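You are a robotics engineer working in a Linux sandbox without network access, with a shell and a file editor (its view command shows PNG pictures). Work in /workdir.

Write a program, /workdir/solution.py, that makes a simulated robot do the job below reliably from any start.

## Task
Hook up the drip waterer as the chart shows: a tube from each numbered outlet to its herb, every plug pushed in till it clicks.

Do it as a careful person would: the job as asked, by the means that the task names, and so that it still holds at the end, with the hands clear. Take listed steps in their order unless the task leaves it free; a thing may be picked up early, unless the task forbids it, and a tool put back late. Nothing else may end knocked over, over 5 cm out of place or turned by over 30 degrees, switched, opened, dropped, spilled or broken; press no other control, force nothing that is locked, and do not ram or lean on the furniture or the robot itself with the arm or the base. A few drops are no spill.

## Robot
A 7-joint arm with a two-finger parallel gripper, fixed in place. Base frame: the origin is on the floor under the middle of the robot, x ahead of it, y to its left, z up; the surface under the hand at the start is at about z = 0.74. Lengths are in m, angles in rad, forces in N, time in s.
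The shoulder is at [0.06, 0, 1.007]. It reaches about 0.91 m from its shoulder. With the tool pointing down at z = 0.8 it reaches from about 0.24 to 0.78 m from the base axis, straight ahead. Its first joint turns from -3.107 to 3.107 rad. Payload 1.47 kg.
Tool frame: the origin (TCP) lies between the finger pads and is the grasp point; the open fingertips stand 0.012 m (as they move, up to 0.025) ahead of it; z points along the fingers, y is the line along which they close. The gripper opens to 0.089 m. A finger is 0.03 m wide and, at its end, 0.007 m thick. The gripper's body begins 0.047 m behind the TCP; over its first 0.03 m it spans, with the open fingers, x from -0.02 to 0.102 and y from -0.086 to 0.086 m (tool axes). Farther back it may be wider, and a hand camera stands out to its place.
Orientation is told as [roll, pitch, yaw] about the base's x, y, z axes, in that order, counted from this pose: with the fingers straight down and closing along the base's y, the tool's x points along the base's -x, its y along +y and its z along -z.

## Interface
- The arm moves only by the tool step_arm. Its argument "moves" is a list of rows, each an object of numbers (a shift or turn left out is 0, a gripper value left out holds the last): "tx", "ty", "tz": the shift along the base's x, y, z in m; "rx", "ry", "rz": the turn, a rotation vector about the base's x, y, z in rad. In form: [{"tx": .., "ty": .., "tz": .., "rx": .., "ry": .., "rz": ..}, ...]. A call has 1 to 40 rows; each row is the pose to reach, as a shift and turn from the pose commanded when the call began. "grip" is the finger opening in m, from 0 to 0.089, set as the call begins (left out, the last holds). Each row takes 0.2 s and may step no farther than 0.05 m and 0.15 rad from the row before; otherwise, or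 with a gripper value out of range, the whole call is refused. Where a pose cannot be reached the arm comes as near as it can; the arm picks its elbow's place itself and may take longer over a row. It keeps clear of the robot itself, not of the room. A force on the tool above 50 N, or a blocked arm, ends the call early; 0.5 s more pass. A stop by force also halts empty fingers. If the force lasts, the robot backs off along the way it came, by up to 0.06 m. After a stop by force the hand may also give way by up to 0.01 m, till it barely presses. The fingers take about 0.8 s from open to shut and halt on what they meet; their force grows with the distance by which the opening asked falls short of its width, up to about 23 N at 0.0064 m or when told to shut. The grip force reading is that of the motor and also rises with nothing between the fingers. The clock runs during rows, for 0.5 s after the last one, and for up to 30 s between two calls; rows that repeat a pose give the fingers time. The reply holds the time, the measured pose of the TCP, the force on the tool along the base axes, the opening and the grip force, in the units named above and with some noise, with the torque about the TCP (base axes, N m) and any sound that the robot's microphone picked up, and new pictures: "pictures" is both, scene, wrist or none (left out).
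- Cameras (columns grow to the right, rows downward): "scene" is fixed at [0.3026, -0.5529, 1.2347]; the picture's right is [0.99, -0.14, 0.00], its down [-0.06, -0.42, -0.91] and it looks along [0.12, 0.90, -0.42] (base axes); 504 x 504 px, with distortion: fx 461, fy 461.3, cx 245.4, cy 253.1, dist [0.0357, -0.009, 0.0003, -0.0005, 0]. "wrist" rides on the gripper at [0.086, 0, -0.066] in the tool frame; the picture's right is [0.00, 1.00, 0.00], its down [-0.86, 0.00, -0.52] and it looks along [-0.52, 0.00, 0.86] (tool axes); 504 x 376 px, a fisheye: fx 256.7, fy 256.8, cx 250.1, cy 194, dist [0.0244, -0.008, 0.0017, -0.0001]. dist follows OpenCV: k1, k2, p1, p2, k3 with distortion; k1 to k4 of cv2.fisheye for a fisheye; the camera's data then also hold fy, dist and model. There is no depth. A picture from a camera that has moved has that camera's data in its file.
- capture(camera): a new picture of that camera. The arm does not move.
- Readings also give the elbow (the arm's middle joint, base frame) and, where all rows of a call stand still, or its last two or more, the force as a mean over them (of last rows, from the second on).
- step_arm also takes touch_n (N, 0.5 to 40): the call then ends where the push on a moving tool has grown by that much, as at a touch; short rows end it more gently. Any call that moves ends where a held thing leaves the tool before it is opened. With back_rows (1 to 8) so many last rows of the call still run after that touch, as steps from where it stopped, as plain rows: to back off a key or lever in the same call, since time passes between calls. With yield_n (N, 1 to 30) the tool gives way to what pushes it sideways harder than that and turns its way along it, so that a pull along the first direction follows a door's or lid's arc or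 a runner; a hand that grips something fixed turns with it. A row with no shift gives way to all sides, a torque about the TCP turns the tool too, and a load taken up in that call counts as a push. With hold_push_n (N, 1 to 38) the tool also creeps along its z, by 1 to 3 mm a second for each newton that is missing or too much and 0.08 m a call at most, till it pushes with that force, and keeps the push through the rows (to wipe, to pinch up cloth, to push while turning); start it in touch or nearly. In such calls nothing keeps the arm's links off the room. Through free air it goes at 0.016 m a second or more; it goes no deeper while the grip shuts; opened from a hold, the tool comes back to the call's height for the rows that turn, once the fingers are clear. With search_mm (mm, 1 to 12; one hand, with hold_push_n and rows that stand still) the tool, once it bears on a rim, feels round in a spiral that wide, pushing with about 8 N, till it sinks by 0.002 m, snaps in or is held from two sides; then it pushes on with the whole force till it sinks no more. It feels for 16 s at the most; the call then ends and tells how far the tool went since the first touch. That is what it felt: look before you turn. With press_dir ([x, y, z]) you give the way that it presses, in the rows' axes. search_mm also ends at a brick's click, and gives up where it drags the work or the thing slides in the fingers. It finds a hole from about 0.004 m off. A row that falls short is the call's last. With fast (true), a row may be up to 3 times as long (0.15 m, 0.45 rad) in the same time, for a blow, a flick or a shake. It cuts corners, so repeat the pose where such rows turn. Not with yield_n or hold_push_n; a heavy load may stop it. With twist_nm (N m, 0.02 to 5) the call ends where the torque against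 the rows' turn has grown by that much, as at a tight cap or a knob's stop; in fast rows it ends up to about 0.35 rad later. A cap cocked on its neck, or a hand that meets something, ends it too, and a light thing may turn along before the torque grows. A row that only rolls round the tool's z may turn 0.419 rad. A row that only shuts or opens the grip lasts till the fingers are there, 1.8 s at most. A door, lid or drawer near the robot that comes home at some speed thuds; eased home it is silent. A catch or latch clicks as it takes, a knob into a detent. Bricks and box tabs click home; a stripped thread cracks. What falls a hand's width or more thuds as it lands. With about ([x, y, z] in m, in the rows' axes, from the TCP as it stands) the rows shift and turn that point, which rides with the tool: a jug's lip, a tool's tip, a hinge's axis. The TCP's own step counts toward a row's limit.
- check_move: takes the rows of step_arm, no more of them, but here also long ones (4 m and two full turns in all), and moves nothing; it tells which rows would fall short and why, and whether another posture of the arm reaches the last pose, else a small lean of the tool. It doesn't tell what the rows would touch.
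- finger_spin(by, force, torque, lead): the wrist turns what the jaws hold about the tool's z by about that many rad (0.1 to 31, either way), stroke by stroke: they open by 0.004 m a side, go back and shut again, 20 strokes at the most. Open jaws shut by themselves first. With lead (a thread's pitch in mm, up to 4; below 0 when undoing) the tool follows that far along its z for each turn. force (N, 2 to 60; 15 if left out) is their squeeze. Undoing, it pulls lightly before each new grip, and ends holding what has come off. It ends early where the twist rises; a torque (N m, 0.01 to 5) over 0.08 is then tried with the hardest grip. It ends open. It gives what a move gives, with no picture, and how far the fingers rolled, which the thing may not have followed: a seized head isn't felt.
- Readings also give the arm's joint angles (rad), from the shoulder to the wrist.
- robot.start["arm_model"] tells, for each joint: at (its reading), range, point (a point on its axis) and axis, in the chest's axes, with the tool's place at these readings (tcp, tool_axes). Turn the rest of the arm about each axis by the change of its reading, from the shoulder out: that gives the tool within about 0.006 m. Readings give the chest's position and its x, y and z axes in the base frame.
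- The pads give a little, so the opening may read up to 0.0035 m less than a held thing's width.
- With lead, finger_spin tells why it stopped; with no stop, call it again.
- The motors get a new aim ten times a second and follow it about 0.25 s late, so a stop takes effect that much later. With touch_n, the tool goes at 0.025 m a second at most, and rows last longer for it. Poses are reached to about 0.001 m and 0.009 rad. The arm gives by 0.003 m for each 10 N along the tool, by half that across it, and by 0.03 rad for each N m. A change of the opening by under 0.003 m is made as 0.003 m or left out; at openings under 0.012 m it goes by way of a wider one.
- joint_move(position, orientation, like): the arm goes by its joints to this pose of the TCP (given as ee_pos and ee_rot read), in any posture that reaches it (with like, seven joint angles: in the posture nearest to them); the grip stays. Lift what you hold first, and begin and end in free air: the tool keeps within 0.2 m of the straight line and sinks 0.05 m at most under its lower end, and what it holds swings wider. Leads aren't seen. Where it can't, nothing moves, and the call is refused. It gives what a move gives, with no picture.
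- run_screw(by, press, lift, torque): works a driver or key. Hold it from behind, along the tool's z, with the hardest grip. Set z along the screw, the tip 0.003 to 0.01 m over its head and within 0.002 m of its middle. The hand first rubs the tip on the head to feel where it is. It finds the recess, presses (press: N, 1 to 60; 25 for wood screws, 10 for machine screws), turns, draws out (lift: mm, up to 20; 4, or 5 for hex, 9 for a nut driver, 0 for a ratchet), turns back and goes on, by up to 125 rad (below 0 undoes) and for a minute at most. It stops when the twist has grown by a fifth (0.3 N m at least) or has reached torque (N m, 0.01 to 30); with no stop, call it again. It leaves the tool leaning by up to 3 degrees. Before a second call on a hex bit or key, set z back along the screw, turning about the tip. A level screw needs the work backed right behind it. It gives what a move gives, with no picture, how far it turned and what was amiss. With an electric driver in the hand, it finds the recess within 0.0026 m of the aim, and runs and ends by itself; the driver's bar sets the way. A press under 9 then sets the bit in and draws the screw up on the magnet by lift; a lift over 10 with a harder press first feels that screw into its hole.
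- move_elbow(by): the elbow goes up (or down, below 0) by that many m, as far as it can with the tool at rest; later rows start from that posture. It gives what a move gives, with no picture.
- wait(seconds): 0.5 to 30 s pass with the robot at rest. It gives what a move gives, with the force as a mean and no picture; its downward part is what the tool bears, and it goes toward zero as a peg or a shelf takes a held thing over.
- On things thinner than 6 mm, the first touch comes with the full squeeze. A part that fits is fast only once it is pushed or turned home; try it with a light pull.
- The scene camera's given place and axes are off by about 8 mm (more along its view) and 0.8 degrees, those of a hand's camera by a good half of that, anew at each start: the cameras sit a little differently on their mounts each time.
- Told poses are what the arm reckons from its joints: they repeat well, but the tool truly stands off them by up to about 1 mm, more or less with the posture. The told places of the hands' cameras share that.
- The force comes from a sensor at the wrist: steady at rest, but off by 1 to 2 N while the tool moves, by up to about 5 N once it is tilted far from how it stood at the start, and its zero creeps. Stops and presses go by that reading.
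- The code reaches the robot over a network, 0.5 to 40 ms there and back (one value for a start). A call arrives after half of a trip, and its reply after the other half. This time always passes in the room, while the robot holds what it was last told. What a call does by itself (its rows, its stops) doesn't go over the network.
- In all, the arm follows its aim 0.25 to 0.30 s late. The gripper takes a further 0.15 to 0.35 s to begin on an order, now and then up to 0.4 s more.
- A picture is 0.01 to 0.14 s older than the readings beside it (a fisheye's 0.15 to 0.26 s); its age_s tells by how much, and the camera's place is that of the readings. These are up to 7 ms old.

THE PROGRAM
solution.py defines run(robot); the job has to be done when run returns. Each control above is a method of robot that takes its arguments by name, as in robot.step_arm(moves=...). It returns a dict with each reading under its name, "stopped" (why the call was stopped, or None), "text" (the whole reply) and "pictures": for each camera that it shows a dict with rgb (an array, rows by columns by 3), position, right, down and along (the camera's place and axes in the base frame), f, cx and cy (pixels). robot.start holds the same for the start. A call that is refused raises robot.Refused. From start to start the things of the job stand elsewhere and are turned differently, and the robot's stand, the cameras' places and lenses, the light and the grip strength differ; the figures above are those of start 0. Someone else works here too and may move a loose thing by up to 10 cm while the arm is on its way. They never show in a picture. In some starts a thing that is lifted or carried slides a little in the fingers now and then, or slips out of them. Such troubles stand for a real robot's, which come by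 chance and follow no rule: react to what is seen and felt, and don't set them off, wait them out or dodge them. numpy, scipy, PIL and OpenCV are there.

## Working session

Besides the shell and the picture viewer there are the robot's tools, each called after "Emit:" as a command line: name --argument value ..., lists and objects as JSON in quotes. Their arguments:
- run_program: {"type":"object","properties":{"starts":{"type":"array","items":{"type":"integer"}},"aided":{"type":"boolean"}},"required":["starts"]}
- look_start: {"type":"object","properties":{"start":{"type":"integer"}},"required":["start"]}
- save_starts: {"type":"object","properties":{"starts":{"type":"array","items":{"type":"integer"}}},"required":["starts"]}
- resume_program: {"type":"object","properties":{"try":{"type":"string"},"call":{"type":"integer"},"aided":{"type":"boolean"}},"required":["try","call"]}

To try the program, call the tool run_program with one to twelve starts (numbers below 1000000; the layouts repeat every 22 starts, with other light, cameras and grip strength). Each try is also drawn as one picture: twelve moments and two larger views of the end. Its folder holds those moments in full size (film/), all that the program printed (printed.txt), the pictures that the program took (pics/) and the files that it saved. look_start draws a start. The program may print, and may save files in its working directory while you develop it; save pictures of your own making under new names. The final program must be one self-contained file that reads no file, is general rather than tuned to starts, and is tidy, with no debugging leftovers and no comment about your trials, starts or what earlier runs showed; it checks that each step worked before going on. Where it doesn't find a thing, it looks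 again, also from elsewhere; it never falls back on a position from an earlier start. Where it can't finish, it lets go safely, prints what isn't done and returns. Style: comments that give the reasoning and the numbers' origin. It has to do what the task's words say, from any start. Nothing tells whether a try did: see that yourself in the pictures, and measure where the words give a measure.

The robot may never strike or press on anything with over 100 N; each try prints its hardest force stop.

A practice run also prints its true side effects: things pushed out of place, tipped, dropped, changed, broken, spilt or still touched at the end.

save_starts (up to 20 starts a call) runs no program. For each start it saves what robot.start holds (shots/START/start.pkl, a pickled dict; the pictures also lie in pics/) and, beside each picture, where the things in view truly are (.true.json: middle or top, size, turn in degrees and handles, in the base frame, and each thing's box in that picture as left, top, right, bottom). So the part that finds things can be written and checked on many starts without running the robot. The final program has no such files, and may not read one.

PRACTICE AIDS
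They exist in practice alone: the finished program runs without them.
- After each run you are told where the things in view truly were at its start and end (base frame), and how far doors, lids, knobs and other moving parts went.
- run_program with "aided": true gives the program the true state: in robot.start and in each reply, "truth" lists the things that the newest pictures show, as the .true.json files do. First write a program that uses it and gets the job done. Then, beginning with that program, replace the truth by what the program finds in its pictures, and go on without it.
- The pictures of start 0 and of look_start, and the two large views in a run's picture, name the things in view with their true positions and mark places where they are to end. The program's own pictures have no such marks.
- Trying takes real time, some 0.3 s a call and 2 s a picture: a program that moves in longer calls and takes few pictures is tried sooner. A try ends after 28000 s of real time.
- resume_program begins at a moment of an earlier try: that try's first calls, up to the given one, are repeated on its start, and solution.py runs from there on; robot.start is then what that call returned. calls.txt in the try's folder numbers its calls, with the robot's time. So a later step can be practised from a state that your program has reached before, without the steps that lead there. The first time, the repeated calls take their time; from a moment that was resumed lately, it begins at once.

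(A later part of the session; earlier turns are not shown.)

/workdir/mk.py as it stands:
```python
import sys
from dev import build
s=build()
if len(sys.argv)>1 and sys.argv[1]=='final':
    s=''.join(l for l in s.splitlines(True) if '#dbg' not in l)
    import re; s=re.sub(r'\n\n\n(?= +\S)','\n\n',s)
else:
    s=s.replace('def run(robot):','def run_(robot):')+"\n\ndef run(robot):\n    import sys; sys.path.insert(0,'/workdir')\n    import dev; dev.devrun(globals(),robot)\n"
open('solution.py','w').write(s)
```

```bash
cd /workdir; grep -v "^  #" runs/053_start82/log.txt | cut -c1-140; awk "/^stock 15 /,/^stock 17 /" runs/051_start49/log.txt | grep -v "PIC t.* o 0.088" | cut -c1-170 | head -60
```

```text
== next outlet 5 [-0.182  0.034  0.748] 105 1.0
rearrange 0 [(1.44, 'top'), (2.45, 59), (2.53, 55), (3.01, 'topX'), (4.05, 51), (4.32, 9), (4.84, 10), (5.87, 19), (6.34, 25)]
close 0.86 [0.5 1.4 1.4] z 9.2 turn 2 pitch -3
touch [-0.1 -0.5  0.7] False
grip 0.0148
by top [0.0546 0.0268 0.    ] -18
touch [-0.1 -0.8  0.3] True
grip 0.0144
in hand 0.25 -3.4 0.0
touch [-0.3  0.3  0.3] True
grip 0.0148
in hand 0.27 -0.2 -0.2
in hand 0.49 0.2 -0.2
cube 0.29 [-0.7 -0.8]
cube 0.5 [0.6 0.8]
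dip 16 0.65 [0.  0.2 0. ]
cube 0.39 [-0.   0.4]
felt 0.1
enter [-5.2 -0.3  0.1] [-2.7 -0.3 -3.6]
twist [-2.5 -0.3 -0.2] [-5.6 -0.5  0.3] None
twist [-1.4 -0.3 -0.3] [-3.  -0.6 -2.5] snap
stock 1 views 6 hid 0 [(57, 259, 'SS'), (44, 229, 'SS'), (54, 216, 'SS'), (48, 216, 'SS'), (44, 295, 'S')] boxes [[-2, -1], [38, -306], [28,
stock 15 views 6 hid 0 [(40, 216, 'SS'), (110, 210, 'SS'), (45, 210, 'SS'), (37, 269, 'S'), (26, 269, '')] boxes [[2, 3], [-19, -300], [9, 215]]
== next outlet 1 [-0.134 -0.241  0.745] -26 0.39
close 0.86 [ 0.  -0.   0.5] z 5.4 turn 1 pitch 1
free 0.03 True lean 10 stretch 0.25
  #507 step n6 {'grip': 0.021}  t1402/2722 [0.406, 0.1064, 0.8954] F [-0.6, 0.3, 0.5] o 0.0204 j [0.2, -0.4, 0.2, 2.7, -0.1, 0.7, 0.8]  
  #508 step n6   t1404/2723 [0.4062, 0.1076, 0.7788] F [-0.5, 0.3, 0.3] o 0.0204 j [0.1, 0.0, 0.2, 2.7, -0.4, 0.3, 1.0]  
  #509 step n11 {'touch_n': 3}  t1406/2728 [0.406, 0.1074, 0.767] F [-0.5, 0.3, 0.6] o 0.0204 j [0.1, 0.1, 0.2, 2.7, -0.5, 0.3, 1.1]  stopped in row 10: the force on the 
touch [-0.3  0.5 -0.2] True
  #510 step n1 {'grip': 0.0}  t1408/2729 [0.406, 0.1074, 0.767] F [-0.5, 0.2, 0.4] o 0.0144 j [0.1, 0.1, 0.2, 2.7, -0.5, 0.3, 1.1]  
grip 0.0144
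  #511 step n17 {'touch_n': 5} PIC t1419/2780 [0.3833, 0.2808, 0.8639] F [0.8, -2.6, -1.2] o 0.0144 j [0.3, -0.0, 0.5, 2.4, -0.2, 0.7, 1.1]  stopped in row 9: the force o
  #512 step n1 {'touch_n': 5}  t1420/2784 [0.3824, 0.2803, 0.8722] F [1.0, -3.0, -1.3] o 0.0144 j [0.3, -0.1, 0.5, 2.4, -0.2, 0.7, 1.1]  
  #513 step n12 {'touch_n': 4}  t1427/2823 [0.4211, 0.13, 0.8725] F [-0.7, 0.4, 0.2] o 0.0144 j [0.1, -0.2, 0.3, 2.6, -0.2, 0.7, 1.2]  
  #514 step n10 {'touch_n': 5}  t1431/2847 [0.4208, 0.1306, 0.7786] F [-0.5, 0.2, 0.3] o 0.0144 j [0.1, 0.1, 0.3, 2.6, -0.4, 0.4, 1.5]  
  #515 step n5 {'touch_n': 3}  t1433/2851 [0.4208, 0.1302, 0.7702] F [-0.6, 0.4, 0.3] o 0.0144 j [0.1, 0.1, 0.3, 2.6, -0.5, 0.4, 1.5]  
SETBACK a tube caught on the way
  #516 step n1 {'grip': 0.022000000000000002}  t1434/2853 [0.4208, 0.1302, 0.7703] F [-0.5, 0.5, 0.5] o 0.0216 j [0.1, 0.1, 0.3, 2.6, -0.5, 0.4, 1.5]  
  #517 step n3   t1435/2854 [0.4211, 0.131, 0.8] F [-0.5, 0.6, 0.4] o 0.0216 j [0.1, 0.0, 0.3, 2.6, -0.3, 0.5, 1.4]  
  #518 step n3   t1436/2855 [0.421, 0.1296, 0.8347] F [-0.6, 0.4, 0.3] o 0.0216 j [0.1, -0.1, 0.3, 2.6, -0.2, 0.6, 1.3]  
  #519 step n3   t1438/2856 [0.4209, 0.1298, 0.8679] F [-0.4, 0.4, 0.2] o 0.0216 j [0.1, -0.2, 0.3, 2.6, -0.2, 0.7, 1.2]  
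  #520 step n3   t1439/2856 [0.4207, 0.1306, 0.9021] F [-0.5, 0.5, 0.3] o 0.0216 j [0.1, -0.3, 0.3, 2.5, -0.1, 0.8, 1.2]  
  #521 step n3   t1440/2857 [0.4209, 0.1304, 0.9366] F [-0.7, 0.4, 0.3] o 0.0216 j [0.1, -0.3, 0.3, 2.5, -0.1, 0.9, 1.2]  
  #522 step n3   t1442/2857 [0.4214, 0.1294, 0.97] F [-0.8, 0.5, 0.3] o 0.0216 j [0.1, -0.4, 0.3, 2.4, -0.1, 1.0, 1.1]  
  #523 wait n0 {'seconds': 3}  t1445/2859 [0.4214, 0.1294, 0.9698] F [-0.6, 0.6, 0.4] o 0.0216 j [0.1, -0.4, 0.3, 2.4, -0.1, 1.0, 1.1]  
stock 16 views 6 hid 0 [(42, 210, 'SS'), (110, 210, 'SS'), (44, 211, 'SS'), (38, 231, 'S'), (29, 261, '')] boxes [[2, 3], [-18, -300], [9, 216]]
  #530 step n1   t1465/2880 [0.3817, 0.5195, 1.0233] F [-0.3, 0.6, 0.8] o 0.0888 j [0.4, 0.6, 1.1, 1.3, -0.7, 1.5, 1.3]  
  #531 join n0 {'position': [0.3817, 0.5195, 1.0233], 'orientation': [0.0, 0.122, -3.089], 'like': [1.0163430541359508, 0.2, 0.0, 1.8, 0.0, 1.3, 0.9637504005461575]}  t14
== next outlet 1 [-0.118 -0.219  0.744] -37 0.0
close 0.87 [-0.3  0.   1.5] z 5.8 turn 0 pitch 1
free 0.03 True lean 10 stretch 0.29
  #534 step n6 {'grip': 0.021}  t1474/2887 [0.4218, 0.132, 0.8958] F [-0.7, 0.4, 0.4] o 0.0211 j [0.7, -0.3, -0.3, 2.5, -0.3, 0.8, 1.2]  
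  #535 step n6   t1476/2888 [0.4214, 0.1323, 0.7784] F [-0.5, 0.5, 0.3] o 0.0211 j [0.6, 0.1, -0.3, 2.6, -0.3, 0.4, 1.3]  
  #536 step n11 {'touch_n': 3}  t1478/2890 [0.4217, 0.1322, 0.7671] F [-0.5, 0.2, 0.6] o 0.0211 j [0.7, 0.1, -0.3, 2.6, -0.4, 0.3, 1.3]  stopped in row 10: the force on t
touch [ 0.1  0.4 -0.1] True
  #537 step n1 {'grip': 0.0}  t1480/2892 [0.4218, 0.1323, 0.7672] F [-0.4, 0.6, 0.5] o 0.0148 j [0.7, 0.1, -0.3, 2.6, -0.4, 0.3, 1.3]  
grip 0.0148
  #538 step n16 {'touch_n': 5} PIC t1499/2986 [0.4546, 0.4304, 0.8644] F [-0.6, -0.3, 0.2] o 0.0144 j [0.9, 0.4, 0.0, 1.8, -0.2, 0.8, 1.0]  
in hand 0.5 1.8 -0.2
cube 0.22 [-0.3  1.2]
  #539 step n5 {'touch_n': 6} PIC t1502/3000 [0.4916, 0.4327, 0.8447] F [-0.8, -0.4, 0.3] o 0.0144 j [0.8, 0.5, -0.0, 1.7, -0.2, 0.8, 0.9]  
cube 0.5 [ 0.4 -0.4]
  #540 step n6 {'touch_n': 4}  t1504/3011 [0.5052, 0.4324, 0.844] F [-0.9, -0.8, 0.2] o 0.0148 j [0.8, 0.5, -0.0, 1.7, -0.2, 0.8, 0.9]  
  #541 step n33 {'touch_n': 1}  t1508/3032 [0.5048, 0.4324, 0.8355] F [-0.5, -0.3, 0.7] o 0.0148 j [0.8, 0.6, -0.0, 1.7, -0.2, 0.8, 0.9]  stopped in row 20: the force on 
felt -0.7
  #542 step n9   t1511/3042 [0.4968, 0.433, 0.8218] F [-0.4, 0.1, 0.8] o 0.0148 j [0.8, 0.6, -0.0, 1.7, -0.2, 0.7, 0.9]  
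  #543 step n34 {'about': [0.02724994368945847, 0.0008306751154023673, -0.01913842647524703]}  t1518/3071 [0.5084, 0.4325, 0.8212] F [-2.7, -0.3, -1.5] o 0.0144 j [0.8, 0
enter [-4.  -0.2  0.3] [-2.  -0.5 -2. ]
  #544 step n34 {'about': [0.02716915421159793, 0.0009572186867954732, -0.019247067620458504]}  t1525/3095 [0.5097, 0.4328, 0.8209] F [-4.9, -2.3, 0.4] o 0.0144 j [0.8, 0
twist [-2.6 -0.   0.1] [-4.6 -2.3 -0.4] None
  #545 step n34 {'about': [0.02726927283561644, 0.0008188462140867756, -0.019111385875148608]}  t1533/3120 [0.5107, 0.4328, 0.8213] F [-6.2, -2.5, 0.7] o 0.0144 j [0.8, 0
twist [-1.6  0.   0.4] [-5.8 -2.1 -0.3] None
  #546 step n34 {'about': [0.02719020755839966, 0.0008944954794819621, -0.019220335869666143]}  t1540/3148 [0.5123, 0.433, 0.8212] F [-4.7, -0.8, -0.3] o 0.0144 j [0.8, 0
twist [-0.1  0.2  0.3] [-4.5 -0.8 -1. ] None
  #547 step n34 {'about': [0.027171903602248592, 0.0008757070389409554, -0.01924706762045851]}  t1547/3177 [0.514, 0.4329, 0.8212] F [-5.8, -0.6, 0.1] o 0.0144 j [0.8, 0.
twist [1.6 0.1 0.3] [-5.6 -0.9 -0.8] snap
  #548 step n2   t1548/3179 [0.5139, 0.433, 0.8211] F [-3.2, -0.4, -0.9] o 0.0144 j [0.8, 0.6, 0.0, 1.7, -0.2, 0.8, 0.9]  
  #549 step n1 {'grip': 0.022000000000000002}  t1549/3181 [0.5144, 0.4326, 0.8209] F [-0.2, 0.4, 0.4] o 0.0216 j [0.8, 0.6, 0.0, 1.7, -0.2, 0.8, 0.9]  
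  #550 step n3   t1551/3182 [0.5142, 0.4327, 0.8506] F [-0.1, 0.5, 0.4] o 0.0216 j [0.8, 0.6, 0.0, 1.6, -0.2, 0.8, 0.9]  
  #551 step n3   t1552/3183 [0.5148, 0.4324, 0.8807] F [-0.2, 0.3, 0.4] o 0.0216 j [0.8, 0.5, 0.0, 1.6, -0.2, 0.9, 0.9]  
  #552 step n3   t1553/3184 [0.514, 0.4327, 0.9108] F [-0.2, 0.3, 0.3] o 0.0216 j [0.8, 0.5, 0.0, 1.6, -0.2, 1.0, 0.9]  
```

```bash
cd /workdir; cp -r src src_053; python mk.py final; cp solution.py final_054.py; wc -l solution.py; python - <<'E'
import ast,re,collections
s=open('/workdir/solution.py').read(); t=ast.parse(s)
names=collections.Counter(re.findall(r'[A-Za-z_]\w*',re.sub(r'""".*?"""|#.*','',s,flags=re.S if 0 else 0)))
defs=[n.name for n in ast.walk(t) if isinstance(n,(ast.FunctionDef,ast.ClassDef))]
defs+=[x.id for n in ast.walk(t) if isinstance(n,ast.Assign) for tg in n.targets for x in ast.walk(tg) if isinstance(x,ast.Name)]
defs+=[x.attr for n in ast.walk(t) if isinstance(n,ast.Assign) for tg in n.targets for x in ast.walk(tg) if isinstance(x,ast.Attribute)]
print('once:',sorted({d for d in defs if names[d]<2}))
# unused locals and undefined names
import builtins
top={n.name for n in t.body if isinstance(n,(ast.FunctionDef,ast.ClassDef))}|{x.id for n in t.body if isinstance(n,ast.Assign) for x in ast.walk(n) if isinstance(x,ast.Name)}|{(a.asname or a.name) for n in t.body if isinstance(n,(ast.Import,ast.ImportFrom)) for a in n.names}
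for f in [n for c in t.body for n in ([c] if isinstance(c,ast.FunctionDef) else c.body if isinstance(c,ast.ClassDef) else []) if isinstance(n,ast.FunctionDef)]:
    st={x.id for x in ast.walk(f) if isinstance(x,ast.Name) and isinstance(x.ctx,ast.Store)}|{x.arg for x in ast.walk(f) if isinstance(x,ast.arg)}|{x.name for x in ast.walk(f) if isinstance(x,(ast.FunctionDef,ast.ExceptHandler)) and x is not f and x.name}
    ld={x.id for x in ast.walk(f) if isinstance(x,ast.Name) and isinstance(x.ctx,ast.Load)}
    u=st-ld-{'_','self'}; m=ld-st-top-set(dir(builtins))
    if u or m: print(f.name,'unused',u,'missing',m)
print(max(map(len,s.split('\n'))), [i+1 for i,l in enumerate(s.split('\n')) if len(l)>132])
E
grep -n -i "say(\|keep(\|dbg\|open(\|truth\|start [0-9]\|trial\|layout" solution.py
```

```text
2088 solution.py
once: []
find_plugs unused {'point'} missing set()
distance unused {'from_above'} missing set()
plug_in unused {'arm'} missing set()
135 [1238, 1871]
```

```bash
cd /workdir; ls; wc -l src/*.py; awk 'length>132 {print FILENAME": "FNR": "length}' src/*.py; python -m pyflakes solution.py 2>/dev/null | head
```

```text
__pycache__
cal0.npy
crop.py
dev.py
e.py
e1.py
e2.py
e3.py
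e4.py
e5.py
e6.py
ed.py
ev.py
final_043.py
final_054.py
ins.py
ins2.py
ins3.py
lg.sh
lib0.py
mk.py
mm.py
mont.py
nl.py
off.py
ov.sh
p1.py
p2.py
p3.py
pics
px.sh
rp.py
rs.py
rs2.py
runs
seg.sh
seq.py
shots
solution.py
src
src_021
src_026
src_036
src_037
src_038
src_039
src_043
src_049
src_050
src_051
src_053
start0
t1.py
t10.py
t11.py
t12.py
t13.py
t14.py
t15.py
t16.py
t17.py
t18.py
t19.py
t2.py
t20.py
t3.py
t30.py
t31.py
t32.py
t33.py
t34.py
t35.py
t36.py
t37.py
t38.py
t39.py
t4.py
t40.py
t41.py
t42.py
t43.py
t44.py
t45.py
t5.py
t6.py
t7.py
t8.py
t9.py
tl.py
v
x1.py
xlib.py
   221 src/a_base.py
   183 src/b_view.py
   209 src/c_plugs.py
   150 src/d_boxes.py
   157 src/e_tubes.py
    63 src/f_chart.py
   262 src/g_grasp.py
   192 src/h_bench.py
   679 src/i_job.py
  2116 total
src/g_grasp.py: 260: 134
src/i_job.py: 109: 216
src/i_job.py: 310: 193
src/i_job.py: 453: 135
src/i_job.py: 541: 160
src/i_job.py: 570: 136
src/i_job.py: 637: 208
```

```bash
cd /workdir; sed -n 1,420p solution.py
```

```text
"""Hooks up the drip waterer: a tube from each numbered outlet to the herb that the chart names.

The hand camera finds the waterer and the herb boxes by their black socket cubes and matches the chart's
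colour swatches with the tags on the herbs' labels. From then on the program alternates between two steps.
It looks the bench over, finding all ten plugs and following the tubes between them, and it does the one
thing that this look calls for: it plugs in one plug, or moves one that is hemmed in to where it can be
taken. A plug counts as home once it has clicked and is still seen in its socket, and the job as done once
a look shows each tube running from its outlet to the right herb.

Lengths are in metres, angles in radians and forces in newtons. A heading is an angle about the vertical.
"""
import functools
import itertools

import cv2
import numpy as np
from scipy import ndimage
from scipy.optimize import least_squares, linear_sum_assignment
from scipy.spatial import cKDTree
from scipy.spatial.transform import Rotation

TABLE = 0.74
SHOULDER = np.array([0.06, 0.0, 1.007])
UP = np.array([0.0, 0.0, 1.0])
DEG = np.pi / 180
CAMERA_IN_TOOL = np.array([0.086, 0.0, -0.066])
WIDE_OPEN = 0.089
FREE_Z = TABLE + 0.23       # of the TCP: the fingertips then pass 0.03 over the herbs

# Sizes of the kit's parts, which are the same wherever they lie.
PLUG_R = 0.0075             # the plug's orange body
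BODY = 0.025                # its length
STEM = 0.012                # the black stem that goes into a socket
STEM_R = 0.003
COLLAR = 0.010              # the black collar at the tube's end of the body
TUBE_R = 0.00275
TUBE_LENGTH = 0.554         # from collar to collar
SOCKET_Z = TABLE + 0.0617   # the axis of every socket
CUBE = 0.020                # a socket is a hole in a black cube of this size


def ahead(heading):
    return np.array([np.cos(heading), np.sin(heading), 0.0])


def left_of(heading):
    return ahead(heading + np.pi / 2)


def wrap(angle):
    return (angle + np.pi) % (2 * np.pi) - np.pi


def bearing(vector):
    return np.arctan2(vector[..., 1], vector[..., 0])


def norm(vectors):
    return np.linalg.norm(vectors, axis=-1)


def at_height(point, z):
    return np.array([point[0], point[1], z])


# ---------------------------------------------------------------- the arm

FINGERS_DOWN = np.diag([1.0, -1.0, -1.0])


def attitude(heading, lean=0.0, roll=0.0):
    """Tool axes with the camera ahead along `heading`, the hand leaning back and rolled to the right."""
    return Rotation.from_euler('ZXY', [heading, roll, -lean]).as_matrix() @ FINGERS_DOWN


def tool_axes(reply):
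    return Rotation.from_euler('xyz', reply['ee_rot']).as_matrix() @ np.diag([-1.0, 1.0, -1.0])


class Pose:
    def __init__(self, pos, heading, lean=0.0, roll=0.0):
        self.pos, self.heading, self.lean, self.roll = np.array(pos, float), heading, lean, roll

    @property
    def axes(self):
        return attitude(self.heading, self.lean, self.roll)

    def shifted(self, shift):
        return Pose(self.pos + shift, self.heading, self.lean, self.roll)

    def at_height(self, z):
        return Pose(at_height(self.pos, z), self.heading, self.lean, self.roll)

    def wrist_turn(self):
        """About the reading of the last joint, which is 0 with the camera facing away from the base."""
        return wrap(bearing(self.pos - SHOULDER) - self.heading)

    def stretch(self):
        """Shoulder to wrist centre, which sits 0.247 behind the TCP and 0.076 to the side (arm model)."""
        z = self.axes[:, 2]
        out = self.pos - 0.247 * z - SHOULDER
        side = out - z * (out @ z)
        return norm(out - 0.076 * side / norm(side))

    def within_reach(self, least=0.16, most=0.63):
        """The pose, moved toward or away from the base until the arm is neither folded up nor stretched out."""
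        pose, outward = self, 0.005 * ahead(bearing(self.pos - SHOULDER))
        while pose.stretch() > most and norm((pose.pos - SHOULDER)[:2]) > 0.1:
            pose = pose.shifted(-outward)
        while pose.stretch() < least:
            pose = pose.shifted(outward)
        return pose


class Arm:
    def __init__(self, robot):
        self.robot, self.reply = robot, robot.start
        self.unloaded = self.force      # the force reading in free air, which creeps

    @property
    def pos(self):
        return np.array(self.reply['ee_pos'])

    @property
    def axes(self):
        return tool_axes(self.reply)

    @property
    def pose(self):
        heading, roll, pitch = Rotation.from_matrix(self.axes @ FINGERS_DOWN).as_euler('ZXY')
        return Pose(self.pos, heading, -pitch, roll)

    @property
    def force(self):
        return np.array(self.reply.get('mean force') or self.reply['wrist_force'])

    @property
    def opening(self):
        return self.reply['opening']

    def step(self, rows, **options):
        keys = ('tx', 'ty', 'tz', 'rx', 'ry', 'rz')
        self.reply = self.robot.step_arm(moves=[dict(zip(keys, map(float, row))) for row in rows], **options)
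        return self.reply

    def shift(self, shift, rows=1, rest=0, **options):
        return self.step([np.asarray(shift) * min(i + 1, rows) / rows for i in range(rows + rest)], **options)

    @property
    def wrist_turn(self):
        joint = self.reply['joint angles'][6]
        return joint + wrap(self.pose.wrist_turn() - joint)

    @staticmethod
    def yaw_between(start, goal, turn):
        """The change of heading, taken the way round that keeps the last joint off its stops."""
        swing = wrap(bearing(goal.pos - SHOULDER) - bearing(start.pos - SHOULDER))
        yaw = wrap(goal.heading - start.heading)
        return yaw + 2 * np.pi * np.round((turn + swing - yaw - goal.wrist_turn()) / (2 * np.pi))

    def path(self, goals, pace):
        """Poses along straight lines through the goals, `pace` metres or three times as many radians apart."""
        start, turn, poses = self.pose, self.wrist_turn, []
        for goal in goals:
            change = np.array([self.yaw_between(start, goal, turn), goal.lean - start.lean, goal.roll - start.roll])
            count = int(np.ceil(max(1, norm(goal.pos - start.pos) / pace, np.abs(change).sum() / (3 * pace))))
            poses += [Pose(start.pos + (goal.pos - start.pos) * t, *([start.heading, start.lean, start.roll] + change * t))
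                      for t in np.arange(1, count + 1) / count]
            start, turn = goal, goal.wrist_turn()
        return poses

    def rows_for(self, poses):
        pos, axes = self.pos, self.axes
        return [np.r_[p.pos - pos, Rotation.from_matrix(p.axes @ axes.T).as_rotvec()] for p in poses]

    def move(self, *goals, pace=0.045, rest=0, **options):
        """Goes through the goals in straight lines; True if it got to the last one."""
        poses = self.path(goals, pace)
        while poses:
            part, poses = poses[:20], poses[20:]
            if poses:
                self.step(self.rows_for(part), **{k: v for k, v in options.items() if k != 'pictures'})
            else:
                self.step(self.rows_for(part + part[-1:] * rest), **options)
            if self.reply['stopped'] or norm(self.pos - part[-1].pos) > 0.004:
                return False
        return True

    def travel(self, goal, **options):
        """A move in free air, which keeps above the herbs and swings round the base rather than cutting past it."""
        ends = [self.pose, goal]
        if norm((goal.pos - self.pos)[:2]) < 0.1:
            return self.move(goal, **options)
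        start, end = (p.at_height(max(p.pos[2], FREE_Z)).within_reach() for p in ends)
        near, far = (at_height(p.pos - SHOULDER, 0.0) for p in (start, end))
        swing, yaw = wrap(bearing(far) - bearing(near)), self.yaw_between(start, end, self.wrist_turn)
        vias = [start] * int(self.pos[2] < FREE_Z - 0.005)
        for t in np.linspace(0, 1, int(abs(swing) / 0.35) + 2)[1:-1]:
            pos = SHOULDER + ahead(bearing(near) + swing * t) * (norm(near) + (norm(far) - norm(near)) * t)
            vias.append(Pose(at_height(pos, start.pos[2] + (end.pos[2] - start.pos[2]) * t), start.heading + yaw * t,
                             start.lean + (end.lean - start.lean) * t, start.roll + (end.roll - start.roll) * t).within_reach())
        return self.move(*vias, *[end] * int(goal.pos[2] < FREE_Z), goal, **options)

    def wait(self, seconds):
        self.reply = self.robot.wait(seconds=seconds)

    def unwind(self, stuck=False):
        """Moves near the base wind the first and third joints against each other, until the arm meets its limits."""
        if not stuck and abs(self.reply['joint angles'][2]) < 0.6:
            return
        for _ in range(4):
            # A move by the joints may sink by 0.05 on its way.
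            if self.move(self.pose.at_height(max(self.pos[2], FREE_Z + 0.05)).within_reach(0.3, 0.58)):
                break
            # Folded up, a rising arm swings its elbow back into the robot's body; it has to unfold first.
            self.shift(0.025 * ahead(bearing(self.pos - SHOULDER)) * (self.pose.stretch() < 0.4), touch_n=5)
        like = [float(bearing(self.pos - SHOULDER)), 0.2, 0.0, 1.8, 0.0, 1.3, float(self.wrist_turn)]
        try:
            self.reply = self.robot.joint_move(position=self.reply['ee_pos'], orientation=self.reply['ee_rot'], like=like)
        except self.robot.Refused:
            self.reply = self.robot.move_elbow(by=0.2)


# ---------------------------------------------------------------- pictures

class View:
    """A picture of the hand camera. `mount` (turn, shift) corrects the camera's told place."""

    def __init__(self, reply, mount):
        picture = reply['pictures']['wrist']
        self.rgb, self.opening = np.asarray(picture['rgb'], np.float32), reply['opening']
        self.tool_pos, self.tool_axes = np.array(reply['ee_pos']), tool_axes(reply)
        u, _, vt = np.linalg.svd(np.array([picture['right'], picture['down'], picture['along']]).T)
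        # The picture's own position strays from the tool's by up to 0.002, while the camera is rigid on the hand.
        self.told_axes, self.told_pos = u @ vt, self.tool_pos + self.tool_axes @ CAMERA_IN_TOOL
        self.focal = np.array([picture['f'], picture['fy']])
        self.centre = np.array([picture['cx'], picture['cy']])
        self.dist = np.array(picture['dist'])
        self.remount(mount)
        self.measure_colours()

    def measure_colours(self):
        """Colours are judged against the table's wood in the same picture, which cancels exposure and cast."""
        r, g, b = np.moveaxis(self.rgb, -1, 0)
        woody = (r > 1.03 * g) & (r < 1.45 * g) & (r > 1.25 * b) & (r > 50)
        self.wood = np.median(self.rgb[woody], axis=0) if woody.sum() > 500 else np.array([140.0, 115.0, 80.0])
        weights = np.array([0.299, 0.587, 0.114])
        self.light = (self.rgb @ weights / (self.wood @ weights)).astype(np.float32)
        # Black plastic may shine, but it stays grey, while the wood keeps its colour in the shade.
        self.warmth = np.clip((r - b) / (self.wood[0] - self.wood[2]), 0, 0.8).astype(np.float32)
        self.tone = (np.minimum(self.light, 0.8) + self.warmth) / 2
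        per_metre = self.focal[0] / max(self.pos[2] - TABLE, 0.1)
        soft = cv2.GaussianBlur(self.light, (0, 0), 0.6)
        ground = cv2.morphologyEx(soft, cv2.MORPH_CLOSE, disc(int(0.028 * per_metre)))
        # A tube shows a quarter of the brightness around it, its shadow two thirds.
        self.dark = np.clip((0.66 - self.light / np.maximum(ground, 0.05)) / 0.42, 0, 1)
        # Close up, deep shadows are told from rubber by their colour.
        soft_rgb = cv2.GaussianBlur(self.rgb, (0, 0), 0.8)
        brown = (1 - (soft_rgb[..., 2] + 3) / (soft_rgb[..., 0] + 3)) / (1 - self.wood[2] / self.wood[0])
        self.rubber = (np.clip(2 - 2 * brown, 0, 1) * np.clip(2 * self.dark, 0, 1)).astype(np.float32)
        red = cv2.GaussianBlur((r / self.wood[0] - g / self.wood[1]).astype(np.float32), (0, 0), 0.6)
        level = cv2.morphologyEx(np.maximum(red, 0), cv2.MORPH_OPEN, disc(int(0.034 * per_metre)))
        self.orange = np.clip((red - level) / 0.35, 0, 1.5)
        self.seen = self.clear_of_hand()
        self.lit = self.seen * np.clip((ground - 0.25) / 0.2, 0.05, 1)

    def clear_of_hand(self):
        """1 where the picture shows the room, 0 on the fingers, the palm and the lens's black corners."""
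        rows, columns = np.indices(self.light.shape)
        mask = (np.hypot(columns - self.centre[0], rows - self.centre[1]) < 272) & (rows < 345)
        mask = mask.astype(np.uint8)
        half = self.opening / 2
        for side in (-1, 1):
            corners = [[x, side * y, z] for x in (-0.015, 0.015) for y, z in
                       ((half, 0.02), (half + 0.012, 0.02), (half, -0.02), (0.075, -0.045))]
            hull = cv2.convexHull(self.project_tool(corners).astype(np.int32))
            cv2.fillConvexPoly(mask, hull, 0)
            cv2.polylines(mask, [hull], True, 0, 16)
        mask[:2], mask[:, :2], mask[:, -2:] = 0, 0, 0
        return mask.astype(np.float32)

    def remount(self, mount):
        self.axes = self.told_axes @ Rotation.from_rotvec(mount[:3]).as_matrix()
        self.pos = self.told_pos + self.told_axes @ mount[3:]

    def spread(self, angle):
        k, a2 = self.dist, angle * angle
        return 1 + a2 * (k[0] + a2 * (k[1] + a2 * (k[2] + a2 * k[3])))

    def project(self, points):
        q = (points - self.pos) @ self.axes
        off = np.hypot(q[..., 0], q[..., 1]) + 1e-12
        angle = np.arctan2(off, q[..., 2])
        return q[..., :2] * (angle * self.spread(np.minimum(angle, 1.5)) / off)[..., None] * self.focal + self.centre

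    def project_tool(self, points):
        return self.project(self.tool_pos + np.asarray(points) @ self.tool_axes.T)

    def ray(self, pixels):
        m = (np.asarray(pixels, float) - self.centre) / self.focal
        off = norm(m) + 1e-12
        angle = off
        for _ in range(6):
            angle = off / self.spread(angle)
        return np.concatenate([m * (np.sin(angle) / off)[..., None], np.cos(angle)[..., None]], -1) @ self.axes.T

    def sample(self, image, points):
        """Values of an image of this view at points of the room; 0 outside the picture."""
        pixels = self.project(points).astype(np.float32)
        flat = pixels.reshape(-1, 2)
        padded = np.zeros((-(-len(flat) // 1024) * 1024, 2), np.float32)
        padded[:len(flat)] = flat
        values = cv2.remap(image, padded.reshape(-1, 1024, 2), None, cv2.INTER_LINEAR)
        return values.reshape(len(padded), *image.shape[2:])[:len(flat)].reshape(pixels.shape[:-1] + image.shape[2:])


class Frame:
    """A level frame: u ahead along `heading`, v to its left, z as in the base frame."""

    def __init__(self, origin, heading):
        self.origin, self.heading = at_height(origin, 0.0), heading
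        self.axes = np.array([ahead(heading), left_of(heading), UP])

    def to_base(self, local):
        return self.origin + np.asarray(local, float) @ self.axes

    def to_local(self, points):
        return (np.asarray(points) - self.origin) @ self.axes.T

    def grid(self, us, vs, z):
        u, v = np.meshgrid(us, vs, indexing='ij')
        return self.to_base(np.stack([u, v, np.full_like(u, z)], -1))


def disc(width):
    return cv2.getStructuringElement(cv2.MORPH_ELLIPSE, (width | 1, width | 1))


class Survey:
    """Several views laid over one another at any height: things at that height coincide, others smear out."""
    STEP = 0.0015
    CORNER = np.array([-0.48, -0.80])
    SHAPE = (490, 1000)
    PITCH = 1 / 280     # of the straightened pictures, in metres aside per metre down
    UNIT = 160          # they are kept in bytes, to save memory

    def __init__(self, views, frame):
        self.views, self.frame, self.layers = views, frame, []
        for view in views:
            # Rays are projected on a grid four times as coarse as the straightened picture.
            rays = frame.grid((np.arange(-400, 400, 4) + 1.5) * self.PITCH, (np.arange(-520, 520, 4) + 1.5) * self.PITCH, -1.0)
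            pixels = cv2.resize(view.project(view.pos + rays - frame.origin).astype(np.float32), None, fx=4, fy=4)
            readable = view.lit * (1 - 0.9 * np.minimum(view.orange, 1))
            features = dict(orange=(view.orange, view.seen), warmth=(view.warmth, view.seen),
                            dark=(view.dark, readable), no_tube=((1 - view.dark) ** 2, readable))
            self.layers.append({name: cv2.remap(np.rint(np.dstack([value * weight, weight]) * self.UNIT).astype(np.uint8),
                                                pixels, None, cv2.INTER_LINEAR) for name, (value, weight) in features.items()})

    def level(self, name, z):
        """Mean of a feature over the views that see it, and the number of those views."""
        total = np.zeros(self.SHAPE + (2,), np.float32)
        for view, layers in zip(self.views, self.layers):
            u, v, height = self.frame.to_local(view.pos)
            scale = 1 / ((height - z) * self.PITCH)
            warp = np.array([[self.STEP * scale, 0, (self.CORNER[1] - v) * scale + 520],
                             [0, self.STEP * scale, (self.CORNER[0] - u) * scale + 400]])
            total += cv2.warpAffine(layers[name], warp, self.SHAPE[::-1], flags=cv2.INTER_LINEAR | cv2.WARP_INVERSE_MAP)
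        return total[..., 0] / np.maximum(total[..., 1], 0.1), total[..., 1] / self.UNIT

    def on_table(self):
        """The largest stretch of wood; the floor beyond its edge is grey."""
        warmth, count = self.level('warmth', TABLE)
        wood = cv2.morphologyEx(((warmth > 0.4) & (count > 0.5)).astype(np.uint8), cv2.MORPH_CLOSE, disc(21))
        labels, _ = ndimage.label(cv2.morphologyEx(wood, cv2.MORPH_OPEN, disc(21)))
        return ndimage.binary_fill_holes(labels == 1 + np.argmax(np.bincount(labels.ravel(), minlength=2)[1:]))

    def point(self, cell, z):
        uv = self.CORNER + np.asarray(cell) * self.STEP
        return self.frame.to_base(np.concatenate([uv, np.full(uv.shape[:-1] + (1,), z)], -1))

    def cell(self, points):
        return (self.frame.to_local(points)[..., :2] - self.CORNER) / self.STEP


def tube_bundle(view):
    """Frame at the middle of the tubes that one picture shows, facing across them and away from the robot."""
    step = 0.0025
    span = np.arange(-0.6, 0.6, step)
    points = Frame(view.pos, 0.0).grid(span, span, TABLE + TUBE_R)
    rgb = view.sample(view.rgb, points)
    # Closing wipes out whatever is thin and dark; a tube is such a line with yellow-brown wood all round.
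    ground = cv2.morphologyEx(rgb, cv2.MORPH_CLOSE, disc(9))
    wood = (ground[..., 0] > 1.3 * ground[..., 2]) & (ground[..., 0] > ground[..., 1]) & (ground[..., 0] > 70)
    line = (rgb[..., 0] < 0.55 * ground[..., 0]) & ndimage.binary_erosion(wood, iterations=2)
    labels, _ = ndimage.label(line, np.ones((3, 3)))
    line &= np.bincount(labels.ravel())[labels] > 100
    if line.sum() < 400:
        return None
    soft = cv2.GaussianBlur(line.astype(np.float32), (0, 0), 1.5)
    gx, gy = np.gradient(soft)
    heading = 0.5 * np.arctan2(2 * (gx * gy).sum(), (gx * gx - gy * gy).sum())
    middle = np.median(points[line], axis=0)
    return Frame(middle, heading if ahead(heading) @ (middle - SHOULDER) > 0 else wrap(heading + np.pi))


# ---------------------------------------------------------------- plugs

class Plug:
    """Centre of the orange body and the way its stem points."""

    def __init__(self, centre, heading, pitch=0.0):
        self.centre, self.heading, self.pitch = np.array(centre, float), heading, pitch
        self.socket = None      # the socket it sits in
        self.mate = None        # the plug at the other end of its tube
        self.tube = None        # points of that tube, from this end on
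        self.regret = {}        # by how much the tubes fit worse if another plug is taken as the mate
        self.troubles = 0       # earlier tries at it that left it where it lies
        self.aim = np.zeros(3)  # a shift that is wanted of it, when it is moved
        self.hidden = False     # not seen itself, only reckoned from where its tube runs
        self.handled = False    # the hand has moved it or its tube since it was seen
```

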